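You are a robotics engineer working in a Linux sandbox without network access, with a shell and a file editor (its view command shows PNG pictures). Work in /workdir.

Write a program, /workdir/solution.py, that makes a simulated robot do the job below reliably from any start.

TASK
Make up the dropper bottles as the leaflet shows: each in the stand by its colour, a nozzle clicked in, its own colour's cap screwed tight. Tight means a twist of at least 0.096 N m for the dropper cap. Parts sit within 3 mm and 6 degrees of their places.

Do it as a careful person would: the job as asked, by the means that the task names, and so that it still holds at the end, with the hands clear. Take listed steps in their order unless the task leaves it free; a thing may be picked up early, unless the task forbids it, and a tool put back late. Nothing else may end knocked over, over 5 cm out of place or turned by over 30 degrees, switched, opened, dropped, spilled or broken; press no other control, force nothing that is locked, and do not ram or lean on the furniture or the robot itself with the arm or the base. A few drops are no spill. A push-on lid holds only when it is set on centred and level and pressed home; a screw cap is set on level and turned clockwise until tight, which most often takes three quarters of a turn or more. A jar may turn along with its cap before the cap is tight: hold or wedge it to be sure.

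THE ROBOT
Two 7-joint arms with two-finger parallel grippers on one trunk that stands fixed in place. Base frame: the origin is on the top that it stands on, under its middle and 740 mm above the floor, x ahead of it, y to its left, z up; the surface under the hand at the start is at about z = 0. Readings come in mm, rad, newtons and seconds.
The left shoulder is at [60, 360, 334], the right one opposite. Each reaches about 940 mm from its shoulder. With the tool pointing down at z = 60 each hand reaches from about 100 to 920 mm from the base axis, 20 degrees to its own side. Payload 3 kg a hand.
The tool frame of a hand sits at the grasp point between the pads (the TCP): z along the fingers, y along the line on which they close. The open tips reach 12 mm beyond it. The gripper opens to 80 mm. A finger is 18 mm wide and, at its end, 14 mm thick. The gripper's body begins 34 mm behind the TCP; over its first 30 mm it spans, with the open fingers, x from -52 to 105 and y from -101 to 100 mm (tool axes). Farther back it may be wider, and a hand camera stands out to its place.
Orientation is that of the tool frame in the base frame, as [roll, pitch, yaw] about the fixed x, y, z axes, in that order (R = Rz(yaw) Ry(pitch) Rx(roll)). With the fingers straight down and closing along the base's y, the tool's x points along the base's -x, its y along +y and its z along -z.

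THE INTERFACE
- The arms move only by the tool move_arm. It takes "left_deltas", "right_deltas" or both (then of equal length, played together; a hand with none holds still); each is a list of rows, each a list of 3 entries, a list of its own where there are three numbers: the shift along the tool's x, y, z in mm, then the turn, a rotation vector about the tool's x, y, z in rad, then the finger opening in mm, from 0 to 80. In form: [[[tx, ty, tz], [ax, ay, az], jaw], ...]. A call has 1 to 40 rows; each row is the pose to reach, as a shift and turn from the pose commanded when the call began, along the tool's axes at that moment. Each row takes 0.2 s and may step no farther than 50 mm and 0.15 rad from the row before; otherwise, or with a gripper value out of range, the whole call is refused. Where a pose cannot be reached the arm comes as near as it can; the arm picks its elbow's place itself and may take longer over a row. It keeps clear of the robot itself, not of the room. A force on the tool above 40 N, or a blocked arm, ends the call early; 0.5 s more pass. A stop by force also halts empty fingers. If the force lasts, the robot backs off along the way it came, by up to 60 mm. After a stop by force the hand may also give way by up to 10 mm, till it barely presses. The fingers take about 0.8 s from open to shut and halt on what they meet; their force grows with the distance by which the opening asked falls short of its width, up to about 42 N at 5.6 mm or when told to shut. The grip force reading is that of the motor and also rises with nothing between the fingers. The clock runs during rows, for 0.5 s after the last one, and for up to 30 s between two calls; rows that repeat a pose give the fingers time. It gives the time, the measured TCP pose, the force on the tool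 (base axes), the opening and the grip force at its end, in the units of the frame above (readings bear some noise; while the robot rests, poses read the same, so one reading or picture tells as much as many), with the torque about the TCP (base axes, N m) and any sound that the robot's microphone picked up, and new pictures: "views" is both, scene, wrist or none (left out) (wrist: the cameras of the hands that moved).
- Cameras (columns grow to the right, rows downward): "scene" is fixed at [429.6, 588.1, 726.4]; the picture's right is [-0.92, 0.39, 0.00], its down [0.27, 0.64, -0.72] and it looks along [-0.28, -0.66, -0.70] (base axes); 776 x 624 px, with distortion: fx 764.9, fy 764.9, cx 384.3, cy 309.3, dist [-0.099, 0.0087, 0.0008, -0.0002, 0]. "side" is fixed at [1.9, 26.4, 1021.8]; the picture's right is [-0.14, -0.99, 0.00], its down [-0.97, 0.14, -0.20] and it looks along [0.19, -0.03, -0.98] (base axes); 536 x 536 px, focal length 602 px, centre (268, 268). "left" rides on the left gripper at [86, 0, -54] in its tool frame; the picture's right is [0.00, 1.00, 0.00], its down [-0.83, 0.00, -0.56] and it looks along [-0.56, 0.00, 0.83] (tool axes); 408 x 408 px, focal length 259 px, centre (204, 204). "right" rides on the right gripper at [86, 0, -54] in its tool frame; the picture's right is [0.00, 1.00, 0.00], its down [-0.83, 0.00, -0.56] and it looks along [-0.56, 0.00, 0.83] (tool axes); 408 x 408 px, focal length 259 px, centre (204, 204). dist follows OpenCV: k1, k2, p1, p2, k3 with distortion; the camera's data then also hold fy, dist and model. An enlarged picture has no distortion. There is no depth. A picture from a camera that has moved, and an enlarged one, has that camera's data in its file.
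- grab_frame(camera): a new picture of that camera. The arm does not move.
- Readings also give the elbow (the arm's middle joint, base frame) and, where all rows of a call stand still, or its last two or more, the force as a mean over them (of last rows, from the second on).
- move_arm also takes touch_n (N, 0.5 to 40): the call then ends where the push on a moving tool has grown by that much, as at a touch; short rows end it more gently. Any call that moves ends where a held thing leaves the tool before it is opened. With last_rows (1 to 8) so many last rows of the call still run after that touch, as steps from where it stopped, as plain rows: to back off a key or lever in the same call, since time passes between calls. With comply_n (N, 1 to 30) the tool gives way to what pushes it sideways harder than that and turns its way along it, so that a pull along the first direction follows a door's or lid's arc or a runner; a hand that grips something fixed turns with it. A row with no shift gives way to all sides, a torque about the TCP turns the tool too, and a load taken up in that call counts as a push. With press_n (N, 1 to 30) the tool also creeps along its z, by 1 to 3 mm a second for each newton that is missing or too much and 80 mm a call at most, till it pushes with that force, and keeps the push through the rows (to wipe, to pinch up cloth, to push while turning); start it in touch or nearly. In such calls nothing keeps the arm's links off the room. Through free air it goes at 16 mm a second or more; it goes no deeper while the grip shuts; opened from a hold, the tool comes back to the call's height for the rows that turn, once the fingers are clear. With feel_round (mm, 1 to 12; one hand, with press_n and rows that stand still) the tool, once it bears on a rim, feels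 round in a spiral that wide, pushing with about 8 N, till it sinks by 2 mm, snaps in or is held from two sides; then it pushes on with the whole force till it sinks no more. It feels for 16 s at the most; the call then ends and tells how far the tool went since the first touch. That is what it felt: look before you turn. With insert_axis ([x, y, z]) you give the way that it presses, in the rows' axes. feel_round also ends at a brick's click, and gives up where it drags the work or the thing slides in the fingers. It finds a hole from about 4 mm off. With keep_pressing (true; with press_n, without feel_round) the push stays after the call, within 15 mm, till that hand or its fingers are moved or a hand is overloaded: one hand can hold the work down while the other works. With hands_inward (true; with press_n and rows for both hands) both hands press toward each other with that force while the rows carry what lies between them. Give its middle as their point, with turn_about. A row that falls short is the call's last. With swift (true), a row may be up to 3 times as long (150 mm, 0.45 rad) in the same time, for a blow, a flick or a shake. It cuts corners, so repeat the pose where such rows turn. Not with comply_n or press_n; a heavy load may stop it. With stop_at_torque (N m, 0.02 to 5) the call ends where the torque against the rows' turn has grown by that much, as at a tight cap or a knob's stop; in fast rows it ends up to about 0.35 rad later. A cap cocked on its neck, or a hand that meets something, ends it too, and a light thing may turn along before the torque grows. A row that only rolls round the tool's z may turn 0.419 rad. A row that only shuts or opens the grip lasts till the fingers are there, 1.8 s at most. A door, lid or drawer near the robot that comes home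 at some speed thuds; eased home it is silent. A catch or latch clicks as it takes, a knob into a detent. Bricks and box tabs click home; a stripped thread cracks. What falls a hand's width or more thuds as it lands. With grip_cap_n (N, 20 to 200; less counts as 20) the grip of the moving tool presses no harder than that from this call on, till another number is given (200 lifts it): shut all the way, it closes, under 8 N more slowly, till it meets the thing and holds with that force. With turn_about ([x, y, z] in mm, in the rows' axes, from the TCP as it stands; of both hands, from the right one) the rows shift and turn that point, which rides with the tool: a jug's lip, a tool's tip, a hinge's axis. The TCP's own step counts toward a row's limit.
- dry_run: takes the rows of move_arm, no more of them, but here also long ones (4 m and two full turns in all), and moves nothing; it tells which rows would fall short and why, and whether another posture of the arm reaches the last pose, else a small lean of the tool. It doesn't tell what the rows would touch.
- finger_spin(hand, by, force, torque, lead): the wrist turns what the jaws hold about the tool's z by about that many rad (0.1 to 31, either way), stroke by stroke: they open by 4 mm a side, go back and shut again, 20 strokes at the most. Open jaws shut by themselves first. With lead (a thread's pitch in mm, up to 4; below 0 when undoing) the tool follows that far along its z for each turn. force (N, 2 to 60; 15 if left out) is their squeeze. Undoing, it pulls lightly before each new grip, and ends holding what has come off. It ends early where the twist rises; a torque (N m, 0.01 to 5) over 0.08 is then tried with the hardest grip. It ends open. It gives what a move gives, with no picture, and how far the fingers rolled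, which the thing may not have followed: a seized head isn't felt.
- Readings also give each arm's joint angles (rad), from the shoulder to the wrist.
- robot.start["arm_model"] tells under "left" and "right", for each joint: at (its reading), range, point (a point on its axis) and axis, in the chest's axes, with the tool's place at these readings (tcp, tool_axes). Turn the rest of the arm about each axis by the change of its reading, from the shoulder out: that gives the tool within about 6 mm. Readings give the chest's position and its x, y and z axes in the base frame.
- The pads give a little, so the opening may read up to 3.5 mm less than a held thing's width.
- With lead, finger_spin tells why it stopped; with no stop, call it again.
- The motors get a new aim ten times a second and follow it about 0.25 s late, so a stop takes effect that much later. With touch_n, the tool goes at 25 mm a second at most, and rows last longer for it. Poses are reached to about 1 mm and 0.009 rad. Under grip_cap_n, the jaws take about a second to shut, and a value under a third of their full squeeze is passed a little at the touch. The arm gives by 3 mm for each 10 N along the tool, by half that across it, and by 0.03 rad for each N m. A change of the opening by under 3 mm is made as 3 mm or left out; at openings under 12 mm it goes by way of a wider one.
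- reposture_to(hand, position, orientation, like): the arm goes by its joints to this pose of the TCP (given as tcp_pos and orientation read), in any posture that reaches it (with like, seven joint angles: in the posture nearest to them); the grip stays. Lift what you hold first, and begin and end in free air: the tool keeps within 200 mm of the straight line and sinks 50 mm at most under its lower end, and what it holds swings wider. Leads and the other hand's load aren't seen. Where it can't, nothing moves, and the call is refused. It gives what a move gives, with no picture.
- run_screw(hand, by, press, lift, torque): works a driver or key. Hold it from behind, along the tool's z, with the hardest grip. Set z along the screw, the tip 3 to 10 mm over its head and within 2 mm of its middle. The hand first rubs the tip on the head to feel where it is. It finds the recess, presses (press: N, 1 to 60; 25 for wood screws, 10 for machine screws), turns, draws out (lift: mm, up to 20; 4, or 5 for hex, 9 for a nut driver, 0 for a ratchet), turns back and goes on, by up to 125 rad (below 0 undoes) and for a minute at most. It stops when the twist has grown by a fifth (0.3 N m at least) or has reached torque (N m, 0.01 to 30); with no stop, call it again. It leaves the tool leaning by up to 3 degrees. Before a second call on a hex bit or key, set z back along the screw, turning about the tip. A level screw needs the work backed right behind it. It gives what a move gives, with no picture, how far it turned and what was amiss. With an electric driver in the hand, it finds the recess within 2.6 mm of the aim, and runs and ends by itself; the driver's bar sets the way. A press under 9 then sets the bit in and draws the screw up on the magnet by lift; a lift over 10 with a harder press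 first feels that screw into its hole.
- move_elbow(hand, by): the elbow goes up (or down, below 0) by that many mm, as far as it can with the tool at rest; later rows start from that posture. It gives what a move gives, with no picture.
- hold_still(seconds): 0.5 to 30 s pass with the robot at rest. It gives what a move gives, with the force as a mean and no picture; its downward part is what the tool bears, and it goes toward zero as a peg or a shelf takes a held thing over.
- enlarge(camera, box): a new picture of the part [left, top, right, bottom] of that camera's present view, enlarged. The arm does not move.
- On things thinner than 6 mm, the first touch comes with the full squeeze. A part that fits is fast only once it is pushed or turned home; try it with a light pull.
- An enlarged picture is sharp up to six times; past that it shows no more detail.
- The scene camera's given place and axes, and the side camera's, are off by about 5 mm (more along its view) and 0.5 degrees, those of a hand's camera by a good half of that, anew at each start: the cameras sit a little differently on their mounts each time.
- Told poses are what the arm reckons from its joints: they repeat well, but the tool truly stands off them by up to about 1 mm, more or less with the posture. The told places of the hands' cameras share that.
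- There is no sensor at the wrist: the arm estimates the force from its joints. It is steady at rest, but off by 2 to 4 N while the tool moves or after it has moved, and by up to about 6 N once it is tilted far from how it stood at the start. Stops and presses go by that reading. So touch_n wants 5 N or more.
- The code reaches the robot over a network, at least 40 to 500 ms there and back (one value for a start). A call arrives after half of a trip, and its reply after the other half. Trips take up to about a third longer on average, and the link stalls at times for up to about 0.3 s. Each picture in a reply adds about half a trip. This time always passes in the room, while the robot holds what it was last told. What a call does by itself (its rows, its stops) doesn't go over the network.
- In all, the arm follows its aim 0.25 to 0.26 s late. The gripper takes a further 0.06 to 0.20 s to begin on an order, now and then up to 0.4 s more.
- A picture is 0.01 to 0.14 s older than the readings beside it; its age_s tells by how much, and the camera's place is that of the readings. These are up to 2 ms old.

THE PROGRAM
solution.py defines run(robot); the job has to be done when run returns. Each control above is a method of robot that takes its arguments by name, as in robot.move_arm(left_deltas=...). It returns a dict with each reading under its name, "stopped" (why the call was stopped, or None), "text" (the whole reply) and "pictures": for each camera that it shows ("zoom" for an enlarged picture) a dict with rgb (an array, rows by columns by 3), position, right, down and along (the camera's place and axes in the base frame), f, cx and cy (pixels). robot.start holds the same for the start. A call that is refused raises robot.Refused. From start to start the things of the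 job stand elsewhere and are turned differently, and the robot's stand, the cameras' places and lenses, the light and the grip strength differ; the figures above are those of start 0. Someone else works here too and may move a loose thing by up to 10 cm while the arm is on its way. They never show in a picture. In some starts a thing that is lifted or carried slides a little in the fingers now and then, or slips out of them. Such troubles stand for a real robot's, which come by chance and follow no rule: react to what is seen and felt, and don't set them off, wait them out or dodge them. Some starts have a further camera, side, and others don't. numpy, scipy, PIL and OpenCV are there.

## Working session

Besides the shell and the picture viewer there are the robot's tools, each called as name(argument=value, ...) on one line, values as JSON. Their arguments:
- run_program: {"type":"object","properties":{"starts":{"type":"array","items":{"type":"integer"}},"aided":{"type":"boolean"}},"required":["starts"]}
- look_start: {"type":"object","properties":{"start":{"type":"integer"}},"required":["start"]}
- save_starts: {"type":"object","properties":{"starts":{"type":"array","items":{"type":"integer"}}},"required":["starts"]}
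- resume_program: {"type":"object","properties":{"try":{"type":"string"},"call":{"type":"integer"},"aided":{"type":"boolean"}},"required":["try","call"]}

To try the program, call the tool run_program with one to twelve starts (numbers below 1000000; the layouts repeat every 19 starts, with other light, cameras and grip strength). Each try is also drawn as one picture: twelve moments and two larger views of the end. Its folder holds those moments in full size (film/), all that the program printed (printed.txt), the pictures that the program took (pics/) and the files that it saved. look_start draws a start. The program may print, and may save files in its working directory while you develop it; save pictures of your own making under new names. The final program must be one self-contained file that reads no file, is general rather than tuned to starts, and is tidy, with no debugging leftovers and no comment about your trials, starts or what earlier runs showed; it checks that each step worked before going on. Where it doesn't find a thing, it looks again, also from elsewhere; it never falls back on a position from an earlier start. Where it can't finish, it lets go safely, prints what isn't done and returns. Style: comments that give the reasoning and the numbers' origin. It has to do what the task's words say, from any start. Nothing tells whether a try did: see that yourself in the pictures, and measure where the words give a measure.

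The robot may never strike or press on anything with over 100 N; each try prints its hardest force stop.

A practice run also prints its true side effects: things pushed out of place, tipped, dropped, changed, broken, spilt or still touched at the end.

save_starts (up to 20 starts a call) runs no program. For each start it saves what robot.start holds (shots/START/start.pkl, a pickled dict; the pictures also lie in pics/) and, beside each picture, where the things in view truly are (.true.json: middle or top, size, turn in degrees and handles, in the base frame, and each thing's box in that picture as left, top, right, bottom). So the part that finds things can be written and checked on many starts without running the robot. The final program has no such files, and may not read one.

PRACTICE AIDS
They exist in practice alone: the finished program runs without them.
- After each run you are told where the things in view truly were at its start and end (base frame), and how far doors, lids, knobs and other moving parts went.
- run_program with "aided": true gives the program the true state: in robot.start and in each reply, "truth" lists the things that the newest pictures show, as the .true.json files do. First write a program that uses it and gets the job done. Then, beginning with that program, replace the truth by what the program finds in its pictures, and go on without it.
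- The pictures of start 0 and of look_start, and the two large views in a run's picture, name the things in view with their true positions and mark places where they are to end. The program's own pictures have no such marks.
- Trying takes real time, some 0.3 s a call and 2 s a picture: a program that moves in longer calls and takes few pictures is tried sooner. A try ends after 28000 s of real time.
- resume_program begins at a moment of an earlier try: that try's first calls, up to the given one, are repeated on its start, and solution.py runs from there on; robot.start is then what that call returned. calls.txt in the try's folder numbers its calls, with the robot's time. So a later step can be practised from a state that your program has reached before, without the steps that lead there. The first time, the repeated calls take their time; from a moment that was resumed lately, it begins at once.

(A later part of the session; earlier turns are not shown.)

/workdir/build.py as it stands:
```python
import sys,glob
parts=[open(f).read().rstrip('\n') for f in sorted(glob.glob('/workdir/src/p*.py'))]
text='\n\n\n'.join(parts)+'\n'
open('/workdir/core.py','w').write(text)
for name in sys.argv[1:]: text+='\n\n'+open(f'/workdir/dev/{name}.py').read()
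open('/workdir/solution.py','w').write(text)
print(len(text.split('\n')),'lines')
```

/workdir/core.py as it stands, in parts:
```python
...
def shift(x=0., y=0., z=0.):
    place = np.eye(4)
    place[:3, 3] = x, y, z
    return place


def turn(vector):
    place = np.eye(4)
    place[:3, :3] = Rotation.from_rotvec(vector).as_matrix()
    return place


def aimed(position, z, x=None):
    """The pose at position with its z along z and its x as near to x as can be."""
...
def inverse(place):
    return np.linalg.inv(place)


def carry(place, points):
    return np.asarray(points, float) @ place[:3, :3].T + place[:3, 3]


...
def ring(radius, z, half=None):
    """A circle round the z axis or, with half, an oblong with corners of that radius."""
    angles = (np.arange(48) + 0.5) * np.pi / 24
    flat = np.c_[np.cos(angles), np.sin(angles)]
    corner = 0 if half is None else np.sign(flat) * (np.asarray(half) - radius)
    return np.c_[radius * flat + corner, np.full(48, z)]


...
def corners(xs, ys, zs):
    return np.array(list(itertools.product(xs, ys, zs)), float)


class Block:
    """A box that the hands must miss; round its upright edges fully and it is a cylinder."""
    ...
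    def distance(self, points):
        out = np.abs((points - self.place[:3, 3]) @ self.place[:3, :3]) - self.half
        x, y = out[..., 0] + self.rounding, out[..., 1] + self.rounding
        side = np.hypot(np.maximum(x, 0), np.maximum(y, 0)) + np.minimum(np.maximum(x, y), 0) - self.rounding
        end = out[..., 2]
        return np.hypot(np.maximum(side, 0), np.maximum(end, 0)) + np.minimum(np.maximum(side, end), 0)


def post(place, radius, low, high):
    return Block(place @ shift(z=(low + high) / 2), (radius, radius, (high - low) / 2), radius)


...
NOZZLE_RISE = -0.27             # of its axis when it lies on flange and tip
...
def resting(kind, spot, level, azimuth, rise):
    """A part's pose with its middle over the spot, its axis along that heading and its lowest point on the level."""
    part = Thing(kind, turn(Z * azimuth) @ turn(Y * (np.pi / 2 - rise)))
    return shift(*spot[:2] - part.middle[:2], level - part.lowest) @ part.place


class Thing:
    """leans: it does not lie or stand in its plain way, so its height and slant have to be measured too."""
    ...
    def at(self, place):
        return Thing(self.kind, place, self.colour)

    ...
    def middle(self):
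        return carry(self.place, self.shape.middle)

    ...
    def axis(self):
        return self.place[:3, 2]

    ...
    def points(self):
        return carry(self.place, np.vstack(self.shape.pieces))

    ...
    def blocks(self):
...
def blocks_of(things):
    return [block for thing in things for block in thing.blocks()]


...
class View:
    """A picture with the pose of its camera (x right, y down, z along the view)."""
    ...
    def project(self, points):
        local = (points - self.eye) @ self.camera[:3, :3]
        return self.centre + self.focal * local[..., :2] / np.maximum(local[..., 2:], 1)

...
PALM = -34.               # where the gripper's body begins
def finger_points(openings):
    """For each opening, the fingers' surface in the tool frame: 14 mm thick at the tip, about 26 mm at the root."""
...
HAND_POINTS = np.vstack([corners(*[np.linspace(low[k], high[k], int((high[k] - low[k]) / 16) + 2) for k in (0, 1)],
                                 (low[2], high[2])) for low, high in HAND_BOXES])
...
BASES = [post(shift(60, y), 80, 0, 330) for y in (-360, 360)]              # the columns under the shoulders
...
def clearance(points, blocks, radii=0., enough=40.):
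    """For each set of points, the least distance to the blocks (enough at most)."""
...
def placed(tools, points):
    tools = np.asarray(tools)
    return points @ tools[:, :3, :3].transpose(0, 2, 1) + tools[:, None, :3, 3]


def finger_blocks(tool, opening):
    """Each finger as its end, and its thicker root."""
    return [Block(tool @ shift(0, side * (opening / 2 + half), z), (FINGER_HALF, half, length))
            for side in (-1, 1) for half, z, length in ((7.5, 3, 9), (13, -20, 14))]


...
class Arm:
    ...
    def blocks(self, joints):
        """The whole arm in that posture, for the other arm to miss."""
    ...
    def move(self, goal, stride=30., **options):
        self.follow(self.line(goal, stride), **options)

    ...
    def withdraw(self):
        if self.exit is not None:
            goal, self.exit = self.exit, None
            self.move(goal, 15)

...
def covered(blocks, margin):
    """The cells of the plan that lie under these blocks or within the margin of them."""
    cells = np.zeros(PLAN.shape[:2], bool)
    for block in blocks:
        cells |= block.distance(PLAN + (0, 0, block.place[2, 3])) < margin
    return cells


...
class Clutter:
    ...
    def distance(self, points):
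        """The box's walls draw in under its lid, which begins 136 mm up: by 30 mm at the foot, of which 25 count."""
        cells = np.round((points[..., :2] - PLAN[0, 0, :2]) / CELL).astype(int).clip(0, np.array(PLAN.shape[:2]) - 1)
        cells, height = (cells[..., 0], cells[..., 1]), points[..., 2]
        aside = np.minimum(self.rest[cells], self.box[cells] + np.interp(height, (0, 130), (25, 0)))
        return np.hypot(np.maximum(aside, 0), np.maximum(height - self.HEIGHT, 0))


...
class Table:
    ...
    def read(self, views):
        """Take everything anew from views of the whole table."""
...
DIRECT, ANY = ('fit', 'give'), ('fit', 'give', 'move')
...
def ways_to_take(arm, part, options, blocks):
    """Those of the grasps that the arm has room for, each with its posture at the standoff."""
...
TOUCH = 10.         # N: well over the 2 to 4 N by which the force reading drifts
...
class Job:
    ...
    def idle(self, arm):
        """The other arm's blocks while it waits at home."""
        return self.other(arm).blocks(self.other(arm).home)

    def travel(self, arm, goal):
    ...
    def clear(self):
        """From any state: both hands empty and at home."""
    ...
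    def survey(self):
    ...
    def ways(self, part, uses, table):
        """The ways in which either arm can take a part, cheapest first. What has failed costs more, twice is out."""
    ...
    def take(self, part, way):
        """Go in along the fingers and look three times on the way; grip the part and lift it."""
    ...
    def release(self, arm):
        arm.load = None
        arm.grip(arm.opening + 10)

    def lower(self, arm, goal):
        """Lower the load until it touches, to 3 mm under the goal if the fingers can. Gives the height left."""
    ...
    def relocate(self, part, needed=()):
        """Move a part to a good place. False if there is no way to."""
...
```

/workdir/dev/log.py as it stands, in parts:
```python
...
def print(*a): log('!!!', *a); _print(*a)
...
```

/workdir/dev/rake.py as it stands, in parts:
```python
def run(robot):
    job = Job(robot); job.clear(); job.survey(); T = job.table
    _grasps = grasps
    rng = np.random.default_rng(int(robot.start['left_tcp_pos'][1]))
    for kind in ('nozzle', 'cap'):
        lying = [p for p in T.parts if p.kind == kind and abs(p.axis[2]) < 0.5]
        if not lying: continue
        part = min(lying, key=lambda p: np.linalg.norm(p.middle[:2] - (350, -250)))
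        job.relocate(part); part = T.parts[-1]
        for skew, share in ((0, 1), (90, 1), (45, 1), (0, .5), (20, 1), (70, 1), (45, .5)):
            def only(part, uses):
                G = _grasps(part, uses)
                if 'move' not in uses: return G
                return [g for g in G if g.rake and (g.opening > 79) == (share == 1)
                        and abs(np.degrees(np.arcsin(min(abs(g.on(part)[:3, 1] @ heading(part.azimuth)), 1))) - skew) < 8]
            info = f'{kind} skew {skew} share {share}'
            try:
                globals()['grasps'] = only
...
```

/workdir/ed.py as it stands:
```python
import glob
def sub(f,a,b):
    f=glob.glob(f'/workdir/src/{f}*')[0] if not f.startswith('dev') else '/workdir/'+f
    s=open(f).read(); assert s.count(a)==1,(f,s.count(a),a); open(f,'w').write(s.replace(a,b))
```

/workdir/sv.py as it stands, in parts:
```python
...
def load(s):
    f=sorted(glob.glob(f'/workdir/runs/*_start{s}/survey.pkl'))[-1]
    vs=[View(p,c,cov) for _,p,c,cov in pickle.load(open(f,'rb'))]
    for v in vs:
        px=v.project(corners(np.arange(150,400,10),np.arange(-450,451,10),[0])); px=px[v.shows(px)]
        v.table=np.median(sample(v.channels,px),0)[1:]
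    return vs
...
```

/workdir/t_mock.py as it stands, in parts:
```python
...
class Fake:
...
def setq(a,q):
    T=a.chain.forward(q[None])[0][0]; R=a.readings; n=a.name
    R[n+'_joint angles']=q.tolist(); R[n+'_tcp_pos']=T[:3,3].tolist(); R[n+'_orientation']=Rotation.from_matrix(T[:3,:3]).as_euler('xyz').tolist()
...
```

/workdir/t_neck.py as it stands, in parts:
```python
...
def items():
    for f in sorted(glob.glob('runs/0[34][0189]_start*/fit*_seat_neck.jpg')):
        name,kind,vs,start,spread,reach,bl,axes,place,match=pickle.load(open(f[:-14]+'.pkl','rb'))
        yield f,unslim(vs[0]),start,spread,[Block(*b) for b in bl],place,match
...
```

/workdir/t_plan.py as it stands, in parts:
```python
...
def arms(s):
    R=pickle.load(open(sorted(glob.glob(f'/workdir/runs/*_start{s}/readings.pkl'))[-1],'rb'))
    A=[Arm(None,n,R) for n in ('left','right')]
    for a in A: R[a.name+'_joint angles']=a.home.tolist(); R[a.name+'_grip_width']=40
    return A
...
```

View /workdir/v/hand.png

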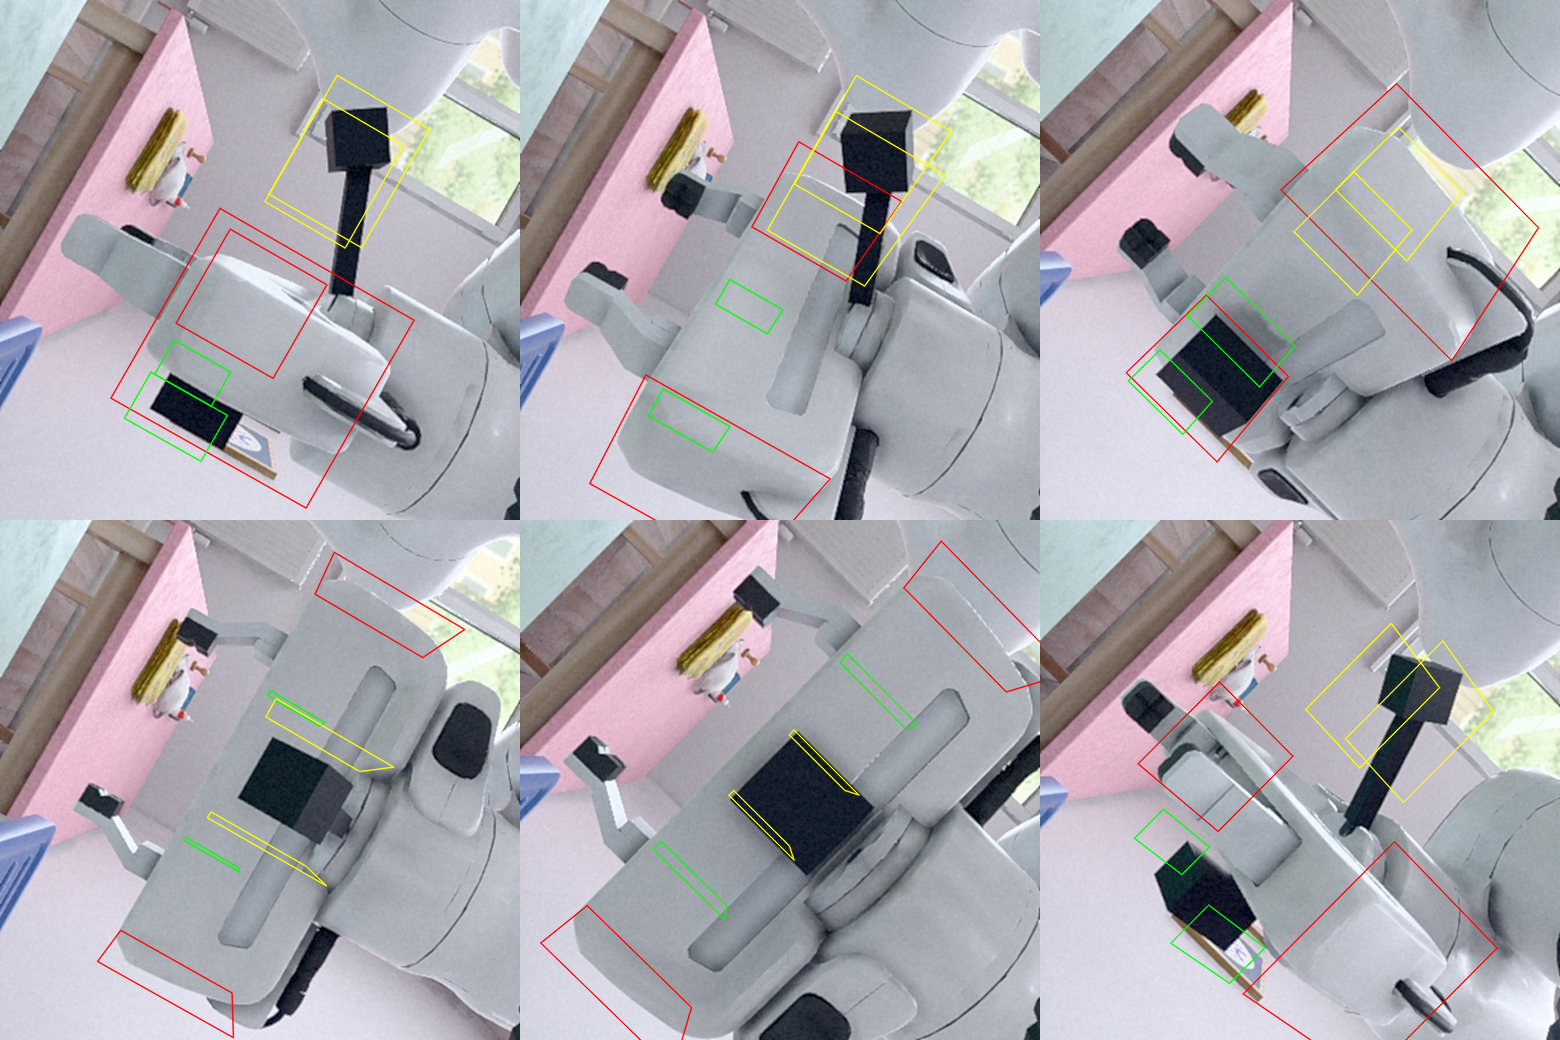

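```bash
cd /workdir && cat > /tmp/e6.py <<'EOF'
from sv import *
D=[]
for png,focal,centre,camera,tool,table in pickle.load(open('runs/063_start44/hand.pkl','rb')):
    v=View(dict(rgb=cv2.imdecode(png,1),f=focal,cx=centre[0]+.5,cy=centre[1]+.5),inverse(tool)@camera,(),table); D.append(v)
from scipy.optimize import minimize
def masks(v): return (v.rgb.astype(float).mean(2)<55).astype(np.float32)
def render(v,pieces,ss=1):
    m=np.zeros(v.rgb.shape[:2],np.uint8)
    for P in pieces: cv2.fillConvexPoly(m,cv2.convexHull((v.project(P)*16).round().astype(np.int32)),255,cv2.LINE_AA,4)
    return m/255.
def cube(p): return carry(shift(p[0],0,p[1])@turn(-Y*0.593),corners((-p[2],p[2]),(-p[3],p[3]),(-p[4],p[4])))
def stick(p): 
    a,b=np.array([p[0],0,p[1]]),np.array([p[2],0,p[3]]); return carry(aimed(a,b-a,Y),corners((-p[4],p[4]),(-p[5],p[5]),(0,np.linalg.norm(b-a))))
M=[masks(v) for v in D]
def cost(pieces,use,roi):
    c=0
    for k in use:
        r=render(D[k],pieces); c+=(np.abs(r-M[k])*roi[k]).sum()
    return c
p=np.r_[88,-66,13,13,13, 80,-72,28,-98,5,5]
roi={k:cv2.dilate(render(D[k],[cube(p[:5]),stick(p[5:])]).astype(np.float32),np.ones((31,31))) for k in range(6)}
r=minimize(lambda p:cost([cube(p[:5]),stick(p[5:])],(0,1,3,5),roi),p,method='Powell',options=dict(xtol=.05,maxfev=1500)); p=r.x; print(p,r.fun); print(cube(p[:5]).round(1)[[0,1,4,5]])
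def box(q): return corners((q[0],q[1]),(-q[2],q[2]),(q[3],q[4]))
q=np.r_[-52,-30,21,-88,-46.]
roi={k:cv2.dilate(render(D[k],[box(q)]).astype(np.float32),np.ones((21,21))) for k in range(6)}
r=minimize(lambda q:cost([box(q)],(0,2,4,5),roi),q,method='Powell',options=dict(xtol=.05,maxfev=800)); q=r.x; print(q,r.fun)
ims=[]
for v in D:
    size=520; s=size/v.rgb.shape[0]
    im=cv2.resize(np.ascontiguousarray(v.rgb[...,::-1]),(size,size),interpolation=cv2.INTER_CUBIC)
    def line(P,col):
        q=(v.project(np.array(P,float))+.5)*s-.5
        cv2.polylines(im,[cv2.convexHull((q*16).round().astype(np.int32))],True,col,1,cv2.LINE_AA,4)
    line(cube(p[:5]),(0,255,255)); line(stick(p[5:]),(0,255,255)); line(box(q),(0,255,0))
    line(np.vstack([ring(12,-37,(18,100)),ring(22,-65,(27,101)),ring(26,-100,(31,101))]),(0,0,255))
    ims.append(im)
cv2.imwrite('v/hand.png',np.vstack([np.hstack(ims[k:k+3]) for k in range(0,len(ims),3)]))
EOF
PYTHONPATH=.:$PYTHONPATH python /tmp/e6.py
```

```text
[ 91.83 -65.85  11.29  11.45  11.12  84.5  -71.93  29.16 -94.08   4.57   4.12] 1267.2078431886712
[[ 88.7 -11.5 -81.4]
 [ 76.2 -11.5 -62.9]
 [107.4 -11.5 -68.8]
 [ 95.  -11.5 -50.3]]
[-51.89 -32.18  15.56 -80.76 -45.96] 2696.8784315011153
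```

View /workdir/v/hand.png

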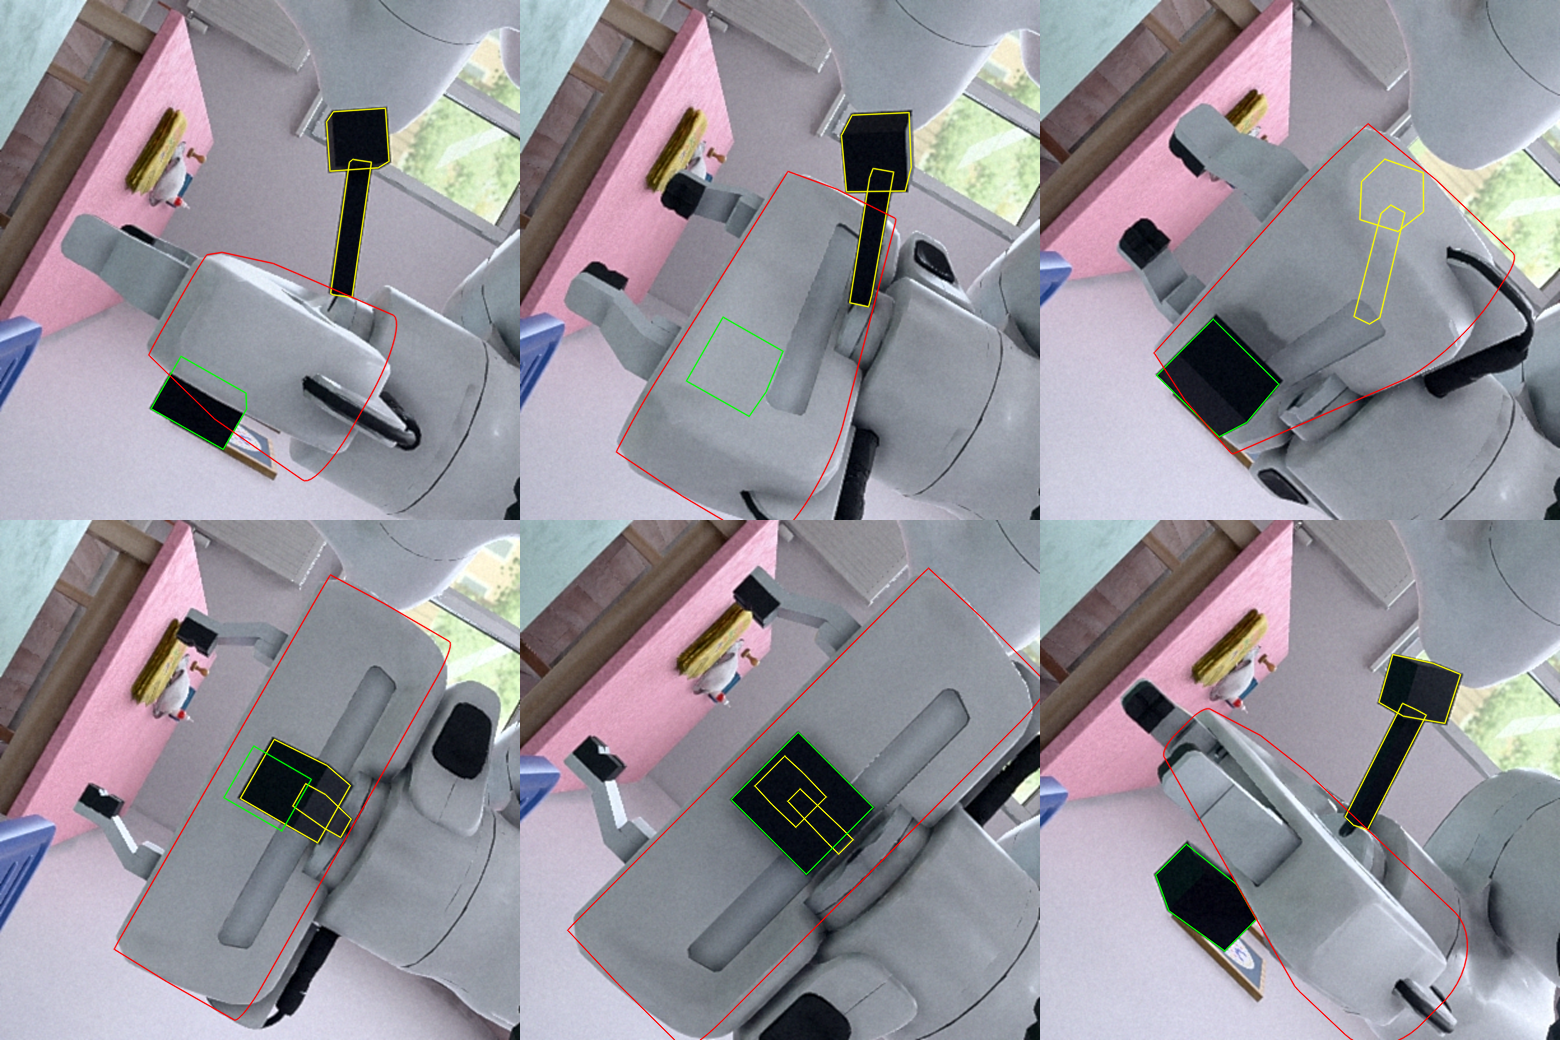

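```bash
cd /workdir && cat t_guard2.py; cat t_moved.py; grep -n "HAND_BOXES\|HAND_POINTS\|BRACKET\|FEET\|MAST" src/*.py | cut -c1-170
```

```text
from sv import *
R=pickle.load(open('runs/039_start19/readings.pkl','rb'))
L,Rr=Arm(None,'left',R),Arm(None,'right',R)
rows=pickle.load(open('v/guard_rows.pkl','rb'))
np.set_printoptions(precision=0,suppress=True,linewidth=170)
B=[(T,q) for w,T,q,qr in rows if w=="the arm would meet the robot's body"]
O=[(T,q) for w,T,q,qr in rows if w=="the arm would meet the other arm"]
qr=rows[0][3]; t,p,ax=Rr.chain.forward(qr[None]); print(qr.round(2).tolist(),p[0],ax[0,1].round(2).tolist())
def seg(P,a,b):
    d=b-a; s=np.clip(((P-a)@d)/(d@d),0,1); return np.linalg.norm(P-a-s[...,None]*d,axis=-1)
TB=np.array([T for T,q in B]); TO=np.array([T for T,q in O]); QO=np.array([q for T,q in O])
def handpts(r):
    out=[]
    for lo,hi in HAND_BOXES:
        rr=np.minimum(r,(hi-lo)/2); lo2,hi2=lo+rr,hi-rr
        out.append(corners(*[np.linspace(lo2[k],hi2[k],int((hi[k]-lo[k])/16)+2) for k in range(3)]))
    return np.vstack(out)
def gb(x,T):
    P=placed(T,handpts(abs(x[0]))); return (np.hypot(P[...,0]-60-x[1],P[...,1]+360)-x[2]-x[3]*(P[...,2]-100)/100).min(1)
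r=least_squares(lambda x:gb(x,TB),[10,0,100,0],loss='soft_l1',f_scale=4); print('base',r.x,np.percentile(r.fun,[2,10,50,90,98]))
# which ball is nearest, for the other arm
tools,pts,axes=L.chain.forward(QO); b,rad=L.chain.balls(QO)
ob=Rr.blocks(qr)[:4]
d=np.array([bl.distance(b)-rad for bl in ob])  # block, case, ball
print(Counter(np.unravel_index(d[:,i].argmin(),d[:,i].shape) for i in range(len(QO))))
sh,a2,el=p[0,1],ax[0,1],p[0,3]
def go(x):
    W=np.stack([placed(tools,np.array([[0,0,z]]))[:,0] for z in (-135,-175,-225,-260)],1)
    w6=pts[:,5]; a6=axes[:,5]
    H=np.stack([w6+a6*s for s in (x[4],x[5],0)],1)
    F=np.stack([w6+s*(pts[:,3]-w6) for s in (.25,.5)],1)
    hand=placed(tools,handpts(15))
    P=np.concatenate([W,H,F,hand],1); r=np.r_[[x[0]]*2,[x[1]]*2,[x[2]]*3,[x[3]]*2,[15]*hand.shape[1]]
    return np.min([seg(P,sh-a2*x[6],sh+a2*x[7])-x[8]-r,seg(P,sh-Z*180,sh)-x[9]-r,seg(P,sh,el)-x[10]-r],(0,2))
x0=np.array([50,50,55,60,-30,30,60,60,80,80,80.])
r=least_squares(lambda x:np.r_[go(x),(x-x0)/20],x0,loss='soft_l1',f_scale=4); print('other',r.x,np.percentile(r.fun[:len(QO)],[2,10,50,90,98]))
from t_mock import *
rng=np.random.default_rng(int(sys.argv[1])); out=[]
for n in map(int,sys.argv[2:]):
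    T=pickle.load(open(f'v/world{n}.pkl','rb')); J=Job(Fake(n)); J.table=T
    for a in J.arms: setq(a,a.home)
    parts=list(T.parts); bare=copy.copy(T); bare.parts=[]
    for p in parts:
        for k in range(6):
            spot=p.middle+rng.uniform(40,100)*heading(rng.uniform(0,7)); az=rng.uniform(0,7)
            q=p.at(resting(p.kind,spot,0,az,{'bottle':np.pi/2,'cap':0,'nozzle':NOZZLE_RISE}[p.kind]))
            if clearance(q.points[None],T.blocks(p)+BASES)[0]<3: continue
            t=bare if p.kind=='bottle' else bare.filled('bottle')
            ok=bool(J.ways(q,DIRECT,t)) or bool(J.ways(q,ANY,t)) or bool(J.ways(q,ANY,bare))
            out.append((n,p.kind,q.place,ok))
            if not ok: print(n,p,p.middle[:2].round(),'->',q.middle[:2].round(),'leaflet',T.leaflet.place[:2,3].round(),flush=True)
print('total',len(out),'bad',sum(not o[3] for o in out)); pickle.dump(out,open(f'/tmp/moved{sys.argv[1]}.pkl','wb'))
src/p4_arm.py:18:HAND_BOXES = np.array([((-32, -101, -100), (32, 101, PALM)),    # body
src/p4_arm.py:21:HAND_POINTS = np.vstack([corners(*[np.linspace(low[k], high[k], int((high[k] - low[k]) / 16) + 2) for k in (0, 1)],
src/p4_arm.py:22:                                 (low[2], high[2])) for low, high in HAND_BOXES])
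src/p4_arm.py:123:                                           for low, high in HAND_BOXES] + [post(tool, 50, -270, -100)]
src/p5_find.py:241:MAST, BRACKET = post(shift(z=100) @ turn(-0.15 * Y), 24, 0, 1000), Block(shift(-20, 0, 86), (96, 31, 19))
src/p5_find.py:242:FEET = [post(shift(), 54, 0, 75)] + [Block(shift(20, y), (85, 98, 25), 30) for y in (360, -360)]
src/p5_find.py:274:        return [MAST, BRACKET] + FEET + self.bumps + seen + [Block(shift(wall + 500), (500, 2000, 2000))]
src/p5_find.py:301:        robot = covered(FEET + BASES, 4)
src/p5_find.py:305:        known = behind | robot | covered([BRACKET], 4) | covered(blocks_of(self.fixtures), 8)
src/p6_plan.py:133:    fingers, hand = placed(tools, finger_points(openings)), placed(tools, HAND_POINTS)
src/p6_plan.py:302:        points = placed(poses, np.vstack([finger_points(arm.opening)[0], HAND_POINTS, load]))
```

```bash
cd /workdir && cat > /tmp/e7.py <<'EOF'
from sv import *
rows=pickle.load(open('v/guard_rows.pkl','rb'))
TB=np.array([T for w,T,q,qr in rows if w=="the arm would meet the robot's body"]); print(len(TB))
HAND=(([(-33,-100),(-22,-34),(22,-34),(33,-100)],101),([(-28,-82),(-52,-82),(-52,-45),(-24,-45)],17),([(32,-88),(72,-62),(95,-46),(111,-69),(89,-85),(32,-101)],14))
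def pts(profile,half):
    P=np.vstack([np.linspace(a,b,int(np.hypot(*np.subtract(a,b))/14)+2) for a,b in zip(profile,profile[1:])])
    return np.array([(x,y,z) for x,z in np.unique(P,axis=0) for y in np.linspace(-half,half,half//8+1)])
fine=[pts(*p) for p in HAND]; print([len(f) for f in fine],len(HAND_POINTS))
fing=finger_points(80)[0]
for name,sets in (('old',[HAND_POINTS,fing]),('new',fine+[fing])):
    d=np.array([clearance(placed(TB,P),BASES,enough=200.) for P in sets]); m=d.min(0)
    print(name,np.percentile(m,[2,10,50,90,98]))
    for k in range(len(sets)):
        s=d.argmin(0)==k
        if s.any(): print('   ',k,s.sum(),np.percentile(m[s],[2,10,50,90,98]))
EOF
PYTHONPATH=.:$PYTHONPATH python /tmp/e7.py
```

```text
213
[195, 27, 36] 250
old [-4.86  2.96 10.06 19.81 55.63]
    0 213 [-4.86  2.96 10.06 19.81 55.63]
new [-1.09  3.94 13.98 20.36 58.03]
    0 142 [-0.99  3.41  9.75 18.91 37.92]
    1 28 [-6.19  5.3  19.31 22.2  22.66]
    2 43 [ 5.3  12.71 17.02 25.71 67.54]
```

```bash
cd /workdir && cat > /tmp/ch.py <<'EOF'
from ed import sub
sub('p4','''# The rest of the hand, by its least and greatest corners in the tool frame; together they have the told spans.
HAND_BOXES = np.array([((-32, -101, -100), (32, 101, PALM)),    # body
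                       ((-52, -45, -72), (-32, 45, -39)),       # the block on its back
                       ((50, -22, -88), (106, 22, -44))])       # camera
HAND_POINTS = np.vstack([corners(*[np.linspace(low[k], high[k], int((high[k] - low[k]) / 16) + 2) for k in (0, 1)],
                                 (low[2], high[2])) for low, high in HAND_BOXES])
''','''def prism(profile, half):
    """Points 16 mm apart at most on a solid with that profile (x, z), which reaches half along y either way."""
    line = [np.linspace(start, end, int(np.hypot(*np.subtract(start, end)) / 16) + 2)
            for start, end in zip(profile, profile[1:])]
    return np.array([(x, y, z) for x, z in np.unique(np.vstack(line), axis=0)
                     for y in np.linspace(-half, half, half // 8 + 2)])


# The rest of the hand in the tool frame, as the other hand's camera sees it, with 1 to 3 mm to spare.
HAND = (prism([(-33, -100), (-22, PALM), (22, PALM), (33, -100)], 101),                         # body
        prism([(-30, -82), (-52, -82), (-52, -45), (-24, -45)], 17),                            # the block on its back
        prism([(32, -88), (72, -62), (95, -46), (111, -69), (89, -85), (32, -101)], 14))        # camera and stalk
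HAND_POINTS = np.vstack(HAND)
''')
sub('p4','''    return finger_blocks(tool, opening) + [Block(tool @ shift(*(low + high) / 2), (high - low) / 2)
                                           for low, high in HAND_BOXES] + [post(tool, 50, -270, -100)]
''','''    boxes = [Block(tool @ shift(*piece.min(0) + np.ptp(piece, 0) / 2), np.ptp(piece, 0) / 2) for piece in HAND]
    return finger_blocks(tool, opening) + boxes + [post(tool, 50, -270, -100)]
''')
sub('p5','''# The robot's mast, which leans back; the bracket that juts out under it; the feet of the mast and of both arms.
MAST, BRACKET = post(shift(z=100) @ turn(-0.15 * Y), 24, 0, 1000), Block(shift(-20, 0, 86), (96, 31, 19))
FEET = [post(shift(), 54, 0, 75)] + [Block(shift(20, y), (85, 98, 25), 30) for y in (360, -360)]
''','''# The robot's mast, which leans back, the bracket that juts out under it and its post; the feet of mast and arms.
MAST = [post(shift(z=100) @ turn(-0.15 * Y), 24, 0, 1000), Block(shift(-22, 0, 97), (94, 27, 10), 4),
        Block(shift(z=44), (35, 35, 44), 8)]
FEET = [post(shift(), 51, 0, 41)] + [Block(shift(20, y), (85, 98, 25), 30) for y in (360, -360)]
''')
sub('p5','return [MAST, BRACKET] + FEET','return MAST + FEET')
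sub('p5','covered([BRACKET], 4)','covered(MAST[1:], 8)')
EOF
PYTHONPATH=.:$PYTHONPATH python /tmp/ch.py; python build.py; cat > /tmp/e8.py <<'EOF'
from t_mock import *
import core
T=pickle.load(open('/tmp/w73.pkl','rb')); T.parts=[]
J=Job(Fake(73)); J.table=T
for a in J.arms: setq(a,a.home)
print(len(HAND_POINTS))
for x,y in ((66,0),(70,0),(76,-7),(78,13),(84,0),(60,30),(45,50),(20,66)):
    row=[]
    for az in np.arange(6)*np.pi/3:
        q=Thing('nozzle',resting('nozzle',np.array([x,y,0.]),0,az,NOZZLE_RISE))
        if clearance(q.points[None],T.blocks())[0]<-0.5: row.append('   x '); continue
        w=J.ways(q,ANY,T); row.append(f'{w[0].cost:5.1f}' if w else '   - ')
    print((x,y),*row,flush=True)
EOF
PYTHONPATH=.:$PYTHONPATH timeout 570 python /tmp/e8.py
```

```text
2213 lines
270
(66, 0)    x   18.4   8.4    x    8.4  18.6
(70, 0)  18.2   9.8   8.0   4.3   8.0   9.1
(76, -7)   5.1   8.2   6.0   4.3   6.3   8.2
(78, 13)   4.9   7.8   6.6   4.2   5.3   7.8
(84, 0)   4.3   6.5   6.4   3.8   5.8   7.0
(60, 30)   9.0  14.7   8.5   5.2   5.0   8.4
(45, 50)   7.1    x    7.1   5.0   4.6   6.9
(20, 66)  15.6  16.2  10.0   6.8   5.7   8.0
```

```bash
cd /workdir && cat > /tmp/d9.py <<'EOF'
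from t_mock import *
import core
bad=[(n,k,pl) for n,k,pl,ok in pickle.load(open(f'/tmp/moved{sys.argv[1]}.pkl','rb')) if not ok]
print(len(bad),'of',len(pickle.load(open(f'/tmp/moved{sys.argv[1]}.pkl','rb'))))
cases=[(n,pickle.load(open(f'v/world{n}.pkl','rb')),Thing(k,pl,'red' if k!='nozzle' else None)) for n,k,pl in bad]
for n,T,q in cases:
    J=Job(Fake(n)); bare=copy.copy(T); bare.parts=[]; J.table=bare; row=[]
    for a in J.arms: setq(a,a.home)
    w=J.ways(q,ANY,bare)
    near=sorted([(round(min(b.distance(q.points).min() for b in bs)),nm) for nm,bs in (('base',BASES),('mast',MAST+FEET[:1]),('feet',FEET[1:]),('clutter',[T.clutter]),('leaf',T.leaflet.blocks()),('fix',blocks_of(T.fixtures)),('wall',T.blocks()[-1:]))])
    print(n,q,q.middle[:2].round(),near[:2],round(w[0].cost,1) if w else "-",flush=True)
EOF
(PYTHONPATH=.:$PYTHONPATH timeout 570 python /tmp/d9.py 2 > /tmp/o2.txt 2>&1 &  PYTHONPATH=.:$PYTHONPATH timeout 570 python /tmp/d9.py 3 > /tmp/o3.txt 2>&1; wait); cat /tmp/o2.txt /tmp/o3.txt
```

```text
24 of 746
13 red cap [  50. -140.] [(85, 'mast'), (102, 'feet')] 4.7
14 nozzle [  93. -230.] [(18, 'feet'), (37, 'base')] 6.3
14 red cap [ 162. -301.] [(16, 'base'), (33, 'feet')] 5.8
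14 red cap [ 162. -273.] [(32, 'base'), (34, 'feet')] 5.0
14 red bottle [558. 174.] [(48, 'leaf'), (68, 'clutter')] -
14 red bottle [561. 141.] [(17, 'leaf'), (99, 'clutter')] -
14 red bottle [549. 202.] [(36, 'clutter'), (76, 'leaf')] -
15 nozzle [24. 74.] [(20, 'mast'), (155, 'fix')] 7.5
15 nozzle [ 54. 199.] [(53, 'feet'), (71, 'base')] 6.7
15 red cap [ 68. -44.] [(9, 'mast'), (177, 'fix')] 6.8
15 red bottle [166. 349.] [(6, 'base'), (40, 'feet')] -
16 nozzle [78. 13.] [(17, 'mast'), (102, 'fix')] 4.5
16 nozzle [ 62. -53.] [(23, 'mast'), (125, 'fix')] 6.7
16 nozzle [ 82. -13.] [(23, 'mast'), (101, 'fix')] 4.9
17 nozzle [ 86. -43.] [(28, 'mast'), (83, 'fix')] 4.0
19 nozzle [ 457. -199.] [(6, 'leaf'), (160, 'fix')] 15.8
19 red cap [ 171. -363.] [(7, 'base'), (41, 'feet')] 23.1
19 red cap [ 185. -402.] [(30, 'base'), (57, 'feet')] 4.6
22 red cap [ 189. -339.] [(26, 'base'), (61, 'feet')] 3.7
22 red cap [ 111. -232.] [(15, 'feet'), (33, 'base')] 3.4
22 red cap [ 153. -275.] [(22, 'base'), (33, 'feet')] 4.8
22 red cap [ 133. -269.] [(8, 'feet'), (13, 'base')] 8.5
22 red bottle [19. 85.] [(16, 'mast'), (156, 'feet')] 8.3
22 red bottle [11. 86.] [(15, 'mast'), (154, 'feet')] 13.8
19 of 658
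23 nozzle [ 495. -173.] [(15, 'leaf'), (144, 'fix')] 5.5
23 red cap [ -3. -90.] [(15, 'mast'), (147, 'feet')] 23.7
23 red cap [ 93. -28.] [(25, 'mast'), (106, 'fix')] 5.1
23 red cap [  36. -183.] [(56, 'feet'), (77, 'base')] 9.6
23 red bottle [124. 274.] [(4, 'feet'), (8, 'base')] 12.1
24 red cap [563. -99.] [(6, 'leaf'), (109, 'wall')] 8.1
24 red cap [526. -93.] [(6, 'leaf'), (97, 'fix')] 7.6
24 red cap [ 543. -105.] [(10, 'leaf'), (118, 'fix')] 3.1
24 red bottle [163. 359.] [(5, 'base'), (39, 'feet')] 12.4
26 nozzle [ 55. -45.] [(10, 'mast'), (116, 'fix')] 7.5
26 red cap [ 181. -349.] [(17, 'base'), (52, 'feet')] 5.3
27 nozzle [272. -37.] [(5, 'fix'), (199, 'mast')] 9.8
27 red cap [ 631. -209.] [(18, 'clutter'), (71, 'wall')] 9.6
27 red cap [ 629. -235.] [(18, 'clutter'), (74, 'wall')] 8.4
29 red cap [ 156. -289.] [(15, 'base'), (34, 'feet')] 6.0
30 nozzle [ 171. -336.] [(23, 'base'), (54, 'feet')] 19.2
30 red cap [ 586. -260.] [(9, 'leaf'), (28, 'clutter')] -
30 red cap [ 569. -300.] [(27, 'clutter'), (52, 'leaf')] 11.3
30 red cap [ 569. -286.] [(18, 'clutter'), (36, 'leaf')] 9.0
```

```bash
cd /workdir && cat > dev/dead.py <<'EOF'
def run(robot):
    job = Job(robot); job.clear(); job.survey(); T = job.table
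    which = int(robot.start['left_tcp_pos'][1]) % 2
    lists = {'nozzle': ((76, -7, 180), (78, 13, 60), (70, 0, 120), (58, -40, 240), (80, 0, 0)), 'cap': ((80, 0, 90), (68, -44, 60), (93, -28, 0))}
    for kind, targets in lists.items():
        lying = [p for p in T.parts if p.kind == kind and abs(p.axis[2]) < 0.5]
        if not lying: continue
        part = min(lying, key=lambda p: np.linalg.norm(p.middle[:2] - (300, -200)))
        for x, y, az in targets:
            info = f'{kind} {x} {y} {az}'
            q = part.at(resting(kind, np.array([x, y, 0.]), 0, np.radians(az), NOZZLE_RISE * (kind == 'nozzle')))
            # the same roll about its axis as the part now has
            q.place = min((q.place @ turn(Z * a) for a in np.arange(360) * np.pi / 180), key=lambda P: np.abs(P[2, :3] - part.place[2, :3]).sum())
            try:
                job.failures.clear(); bare = copy.copy(T); bare.parts = [p for p in T.parts if p is not part]
                for w in job.ways(q, ANY, bare):
                    if not w.grasp.rake and (here := ways_to_take(w.arm, part, [w.grasp], T.blocks(part) + job.idle(w.arm))): break
                else: print('cannot place', info); continue
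                arm = w.arm; job.take(part, here[0]); goal = q.place @ arm.load[1]; before = q.middle
                job.travel(arm, w.joints); arm.exit = arm.tool
                arm.move(goal @ shift(z=-8), 15, touch_n=TOUCH); left = job.lower(arm, goal)
                print('placed', info, arm.name, f'cost {w.cost:.1f} left {left:.1f}', arm.force)
                job.release(arm); arm.withdraw(); job.clear(); job.survey()
                part = min((p for p in T.parts if p.kind == kind), key=lambda p: np.linalg.norm(p.middle - before))
                print('   lies at', part.middle.round(), part.axis.round(2), [round(w.cost, 1) for w in job.ways(part, ANY, T)[:1]])
                print('   relocate', job.relocate(part)); part = T.parts[-1]
            except Trouble as e:
                print('FAILED', info, e); job.clear(); job.survey()
                part = min((p for p in T.parts if p.kind == kind), key=lambda p: np.linalg.norm(p.middle - before))
                print('   lies at', part.middle.round())
    job.clear()
EOF
cat dev/log.py | head -80; python build.py log dead
```

```text
import pickle, re, time as _time, sys as _sys, traceback
np.set_printoptions(precision=2, suppress=True, linewidth=170)
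LOGF = open('log.txt', 'w'); _T0 = _time.time(); _print = print
def log(*a): _print(*a, file=LOGF, flush=True)
def print(*a): log('!!!', *a); _print(*a)
def extra(reply):
    return [l for l in reply['text'].split('\n') if l and not l.startswith(('t:', 'left_', 'right_', 'chest', 'left joints', 'right joints', 'head pan'))]
_call = Arm.call
def call(self, control, **a):
    try: r = _call(self, control, **a)
    except Trouble as e: log('   X', self.name, control, e); raise
    h = self.name
    if control != 'hold_still' or extra(r):
        opt = {k: v for k, v in a.items() if not k.endswith('deltas') and k not in ('hand', 'position', 'orientation', 'like')}
        n = len(a.get(h + '_deltas', []))
        dq = np.abs(self.joints - a['like']).max() if 'like' in a else 0
        log(f"      {r['t']:.1f} {h[0]} {control} {n or ''} {opt or ''} p={r[h+'_tcp_pos']} F={r[h+'_contact_force']} Mz={r[h+'_moment'][2]} w={r[h+'_grip_width']}", f'DQ={dq:.2f}' if dq > .05 else '', extra(r) or "")
    return r
Arm.call = call
NDRAW = [0]; FITS = []; INSIDE = [0]
def draw(tag, views, shape=None, place=None, blocks=()):
    ims = []
    for v in views:
        im = v.rgb[..., ::-1].copy()
        if shape is not None:
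            for p in outline(v, shape, place, blocks)[1]: cv2.circle(im, (int(round(p[0])), int(round(p[1]))), 1, (0, 255, 0), -1)
        ims.append(im)
    NDRAW[0] += 1; cv2.imwrite(f'fit{NDRAW[0]:03d}_{tag}.jpg', np.hstack(ims)); return NDRAW[0]
_fit = fit
def fit(views, shape, place, spread=FLAT, reach=3., blocks=(), axes=np.eye(3)):
    r = _fit(views, shape, place, spread, reach, blocks, axes)
    if INSIDE[0] == 1: FITS.append((views, shape, place, spread, reach, blocks, axes, r))
    return r
def quiet(f):
    def g(*a, **k):
        old, INSIDE[0] = INSIDE[0], 2
        try: return f(*a, **k)
        finally: INSIDE[0] = old
    return g
identify = quiet(identify)
def slim(v): return (cv2.imencode('.png', v.rgb)[1], v.focal, v.centre, v.camera, v.covers, v.table)
def watch(name):
    f = getattr(Job, name)
    def g(self, *a, **k):
        old, INSIDE[0] = INSIDE[0], 1; FITS.clear()
        try: return f(self, *a, **k)
        finally:
            INSIDE[0] = old
            if FITS:
                views, shape, start, spread, reach, blocks, axes, (place, match) = max(FITS, key=lambda x: x[-1][1])
                kind = {id(s): n for n, s in [*SHAPES.items(), ('neck', NECK)]}[id(shape)]
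                n = draw(f'{name[8:12]}_{kind}', views[-1:], shape, place, blocks); start = FITS[0][2]
                d = (carry(place, shape.middle) - carry(start, shape.middle)) @ axes; w = rotation_of(place @ inverse(start)) @ axes
                log(f'   {name} {kind} #{n} match={match:.2f} fits={len(FITS)} d={d} w={w} at={place[:3, 3]}')
                pickle.dump((name, kind, [slim(v) for v in views], start, spread, reach, [(b.place, b.half, b.rounding) for b in blocks if isinstance(b, Block)], axes, place, match), open(f'fit{n:03d}.pkl', 'wb'))
                FITS.clear()
    setattr(Job, name, g)
for _n in ('measure_fixtures', 'measure_resting', 'measure_held', 'measure_seat', 'look_at_seat', 'look_at_cap'): watch(_n)
def trace(name, show):
    f = getattr(Job, name)
    def g(self, *a, **k):
        log(f"{name.upper()} t={self.arms[0].readings['t']:.0f} real={_time.time() - _T0:.0f}", show(self, *a)); r = f(self, *a, **k)
        if name in ('press', 'lower'): log('   ->', r)
        return r
    setattr(Job, name, g)
trace('take', lambda s, p, w: f'{p} at {p.middle} axis {p.axis} leans={p.leans} {w.arm.name} {w.grasp.use} open={w.grasp.opening:.0f} cost={w.cost:.1f}')
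for _n in ('hand_over', 'put_in', 'screw'): trace(_n, lambda s, a, c, *r: f'{a.name} {c}')
for _n in ('put_down', 'press', 'lower', 'peel', 'check_hold'): trace(_n, lambda s, a, *r: a.name)
for _n in ('survey', 'clear', 'resume'): trace(_n, lambda s, *r: r)
_close = Job.close
def close(self, arm, part, width):
    try: _close(self, arm, part, width)
    finally:
        ph = ''
        if str(part) == 'cap' and 'truth' in arm.readings:
            T = arm.robot.grab_frame(camera=arm.name)['truth']; c = [t for t in T if 'cap' in t['name'] and np.linalg.norm(t['centre'] - arm.tool[:3, 3]) < 25]
            if c: ph = f"phase={(np.degrees(np.arctan2(arm.tool[1, 0], arm.tool[0, 0])) - c[0]['yaw'] + 15) % 30 - 15:.1f} off={carry(inverse(arm.tool), c[0]['centre']).round(1)}"
        log(f'   close {arm.name} {part} w={arm.opening}', ph)
Job.close = close
_twist = Job.twist
2348 lines
```

run_program(starts=[44,40], aided=true)

```text
start 44: the program ran to its end; ended at 465 s after 319 calls; force stops 0; side effects: none; picture: runs/064_start44/film.png
truly, at the start (base frame, mm): bottle stand middle [257.0, 11.0, 13.0], turned -154.0 degrees; paint bottle middle [90.0, 156.0, 39.0], turned -97.0 degrees; paint bottle middle [446.0, 189.0, 39.0], turned -82.0 degrees; paint bottle middle [287.0, 207.0, 39.0], turned 149.0 degrees; dropper nozzle middle [417.0, 10.0, 6.0], turned 158.0 degrees; dropper cap middle [488.0, -328.0, 13.0], turned 4.0 degrees; dropper nozzle middle [456.0, -127.0, 6.0], turned -50.0 degrees; dropper cap middle [206.0, -234.0, 13.0], turned 48.0 degrees; dropper nozzle middle [476.0, -268.0, 6.0], turned -62.0 degrees; dropper cap middle [378.0, -305.0, 13.0], turned -96.0 degrees; box lid middle [595.0, 460.0, 147.0],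 turned -90.0 degrees; storage box middle [595.0, 460.0, 76.0], turned -90.0 degrees; paint pot middle [630.0, -470.0, 44.0], turned -93.0 degrees; dropper leaflet middle [609.0, 6.0, 133.0], turned -88.0 degrees; paint pot middle [580.0, -560.0, 44.0], turned -66.0 degrees; nozzle holder middle [330.0, -175.0, 8.0], turned -90.0 degrees
truly, at the end (base frame, mm): bottle stand middle [257.0, 11.0, 13.0], turned -154.0 degrees; paint bottle middle [90.0, 156.0, 39.0], turned -97.0 degrees; paint bottle middle [446.0, 189.0, 39.0], turned -82.0 degrees; paint bottle middle [287.0, 207.0, 39.0], turned 149.0 degrees; dropper nozzle middle [417.0, 10.0, 6.0], turned 158.0 degrees; dropper cap middle [488.0, -328.0, 13.0], turned 4.0 degrees; dropper nozzle middle [456.0, -127.0, 6.0], turned -50.0 degrees; dropper cap middle [381.0, -80.0, 13.0], turned 45.0 degrees; dropper nozzle middle [476.0, -268.0, 6.0], turned -62.0 degrees; dropper cap middle [378.0, -305.0, 13.0], turned -96.0 degrees
cannot place nozzle 76 -7 180
cannot place nozzle 78 13 60
cannot place nozzle 70 0 120
cannot place nozzle 58 -40 240
cannot place nozzle 80 0 0
cannot place cap 80 0 90
placed cap 68 -44 60 left cost 10.9 left -0.1 [ 2.5 -0.4  1.9]
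   lies at [ 72. -46.  12.] [0.5  0.87 0.  ] [np.float64(7.7)]
   relocate True
placed cap 93 -28 0 left cost 5.8 left -0.7 [ 3.7 -2.1  2.7]
   lies at [ 94. -21.  12.] [ 1.   -0.01 -0.  ] [np.float64(6.0)]
   relocate True

start 40: the program ran to its end; ended at 505 s after 339 calls; force stops 0; side effects: none; picture: runs/064_start40/film.png
truly, at the start (base frame, mm): bottle stand middle [368.0, 42.0, 13.0], turned -118.0 degrees; paint bottle middle [329.0, 236.0, 39.0], turned -64.0 degrees; paint bottle middle [436.0, 192.0, 39.0], turned 87.0 degrees; paint bottle middle [234.0, 31.0, 39.0], turned 86.0 degrees; dropper nozzle middle [148.0, -57.0, 6.0], turned -152.0 degrees; dropper cap middle [386.0, -292.0, 13.0], turned 40.0 degrees; dropper nozzle middle [343.0, -211.0, 6.0], turned -112.0 degrees; dropper cap middle [274.0, -299.0, 13.0], turned 141.0 degrees; dropper nozzle middle [431.0, -164.0, 6.0], turned -180.0 degrees; dropper cap middle [215.0, -212.0, 13.0], turned -67.0 degrees; dropper leaflet middle [599.0, 20.0, 133.0], turned -86.0 degrees; paint pot middle [630.0, -470.0, 44.0], turned -93.0 degrees; box lid middle [595.0, 460.0, 147.0], turned -90.0 degrees; nozzle holder middle [330.0, -175.0, 8.0], turned -90.0 degrees; paint pot middle [580.0, -560.0, 44.0], turned -66.0 degrees; storage box middle [595.0, 460.0, 76.0], turned -90.0 degrees
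truly, at the end (base frame, mm): bottle stand middle [368.0, 42.0, 13.0], turned -118.0 degrees; paint bottle middle [329.0, 236.0, 39.0], turned -64.0 degrees; paint bottle middle [436.0, 192.0, 39.0], turned 87.0 degrees; paint bottle middle [234.0, 31.0, 39.0], turned 86.0 degrees; dropper nozzle middle [148.0, -57.0, 6.0], turned -152.0 degrees; dropper cap middle [386.0, -292.0, 13.0], turned 40.0 degrees; dropper nozzle middle [343.0, -211.0, 6.0], turned -112.0 degrees; dropper cap middle [274.0, -299.0, 13.0], turned 141.0 degrees; dropper nozzle middle [431.0, -164.0, 6.0], turned -180.0 degrees; dropper cap middle [462.0, -361.0, 13.0], turned 0.0 degrees
cannot place nozzle 76 -7 180
cannot place nozzle 78 13 60
cannot place nozzle 70 0 120
cannot place nozzle 58 -40 240
cannot place nozzle 80 0 0
placed cap 80 0 90 right cost 8.3 left -0.8 [ 2.2 -0.5  1.4]
   lies at [81.  0. 13.] [-0.01  1.    0.  ] [np.float64(7.3)]
   relocate True
placed cap 68 -44 60 left cost 7.4 left 0.4 [-0.4 -0.4 -2.1]
   lies at [ 66. -41.  13.] [0.62 0.78 0.  ] [np.float64(7.4)]
   relocate True
cannot place cap 93 -28 0
```

```bash
cd /workdir && python - <<'EOF'
s=open('dev/dead.py').read()
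a=s.index("            q = part.at(resting"); b=s.index("            try:")
s=s[:a]+"            q = part.at(shift(x, y) @ turn(Z * (np.radians(az) - part.azimuth)) @ shift(*-part.middle[:2]) @ part.place)\n"+s[b:]
s=s.replace(", 'cap': ((80, 0, 90), (68, -44, 60), (93, -28, 0))","")
s=s.replace("        for x, y, az in targets:","        job.relocate(part); part = T.parts[-1]\n        for x, y, az in targets:")
s=s.replace("else: print('cannot place', info); continue","else: print('cannot place', info, len(job.ways(q, ANY, bare))); continue")
open('dev/dead.py','w').write(s)
EOF
python build.py log dead
```

```text
2347 lines
```

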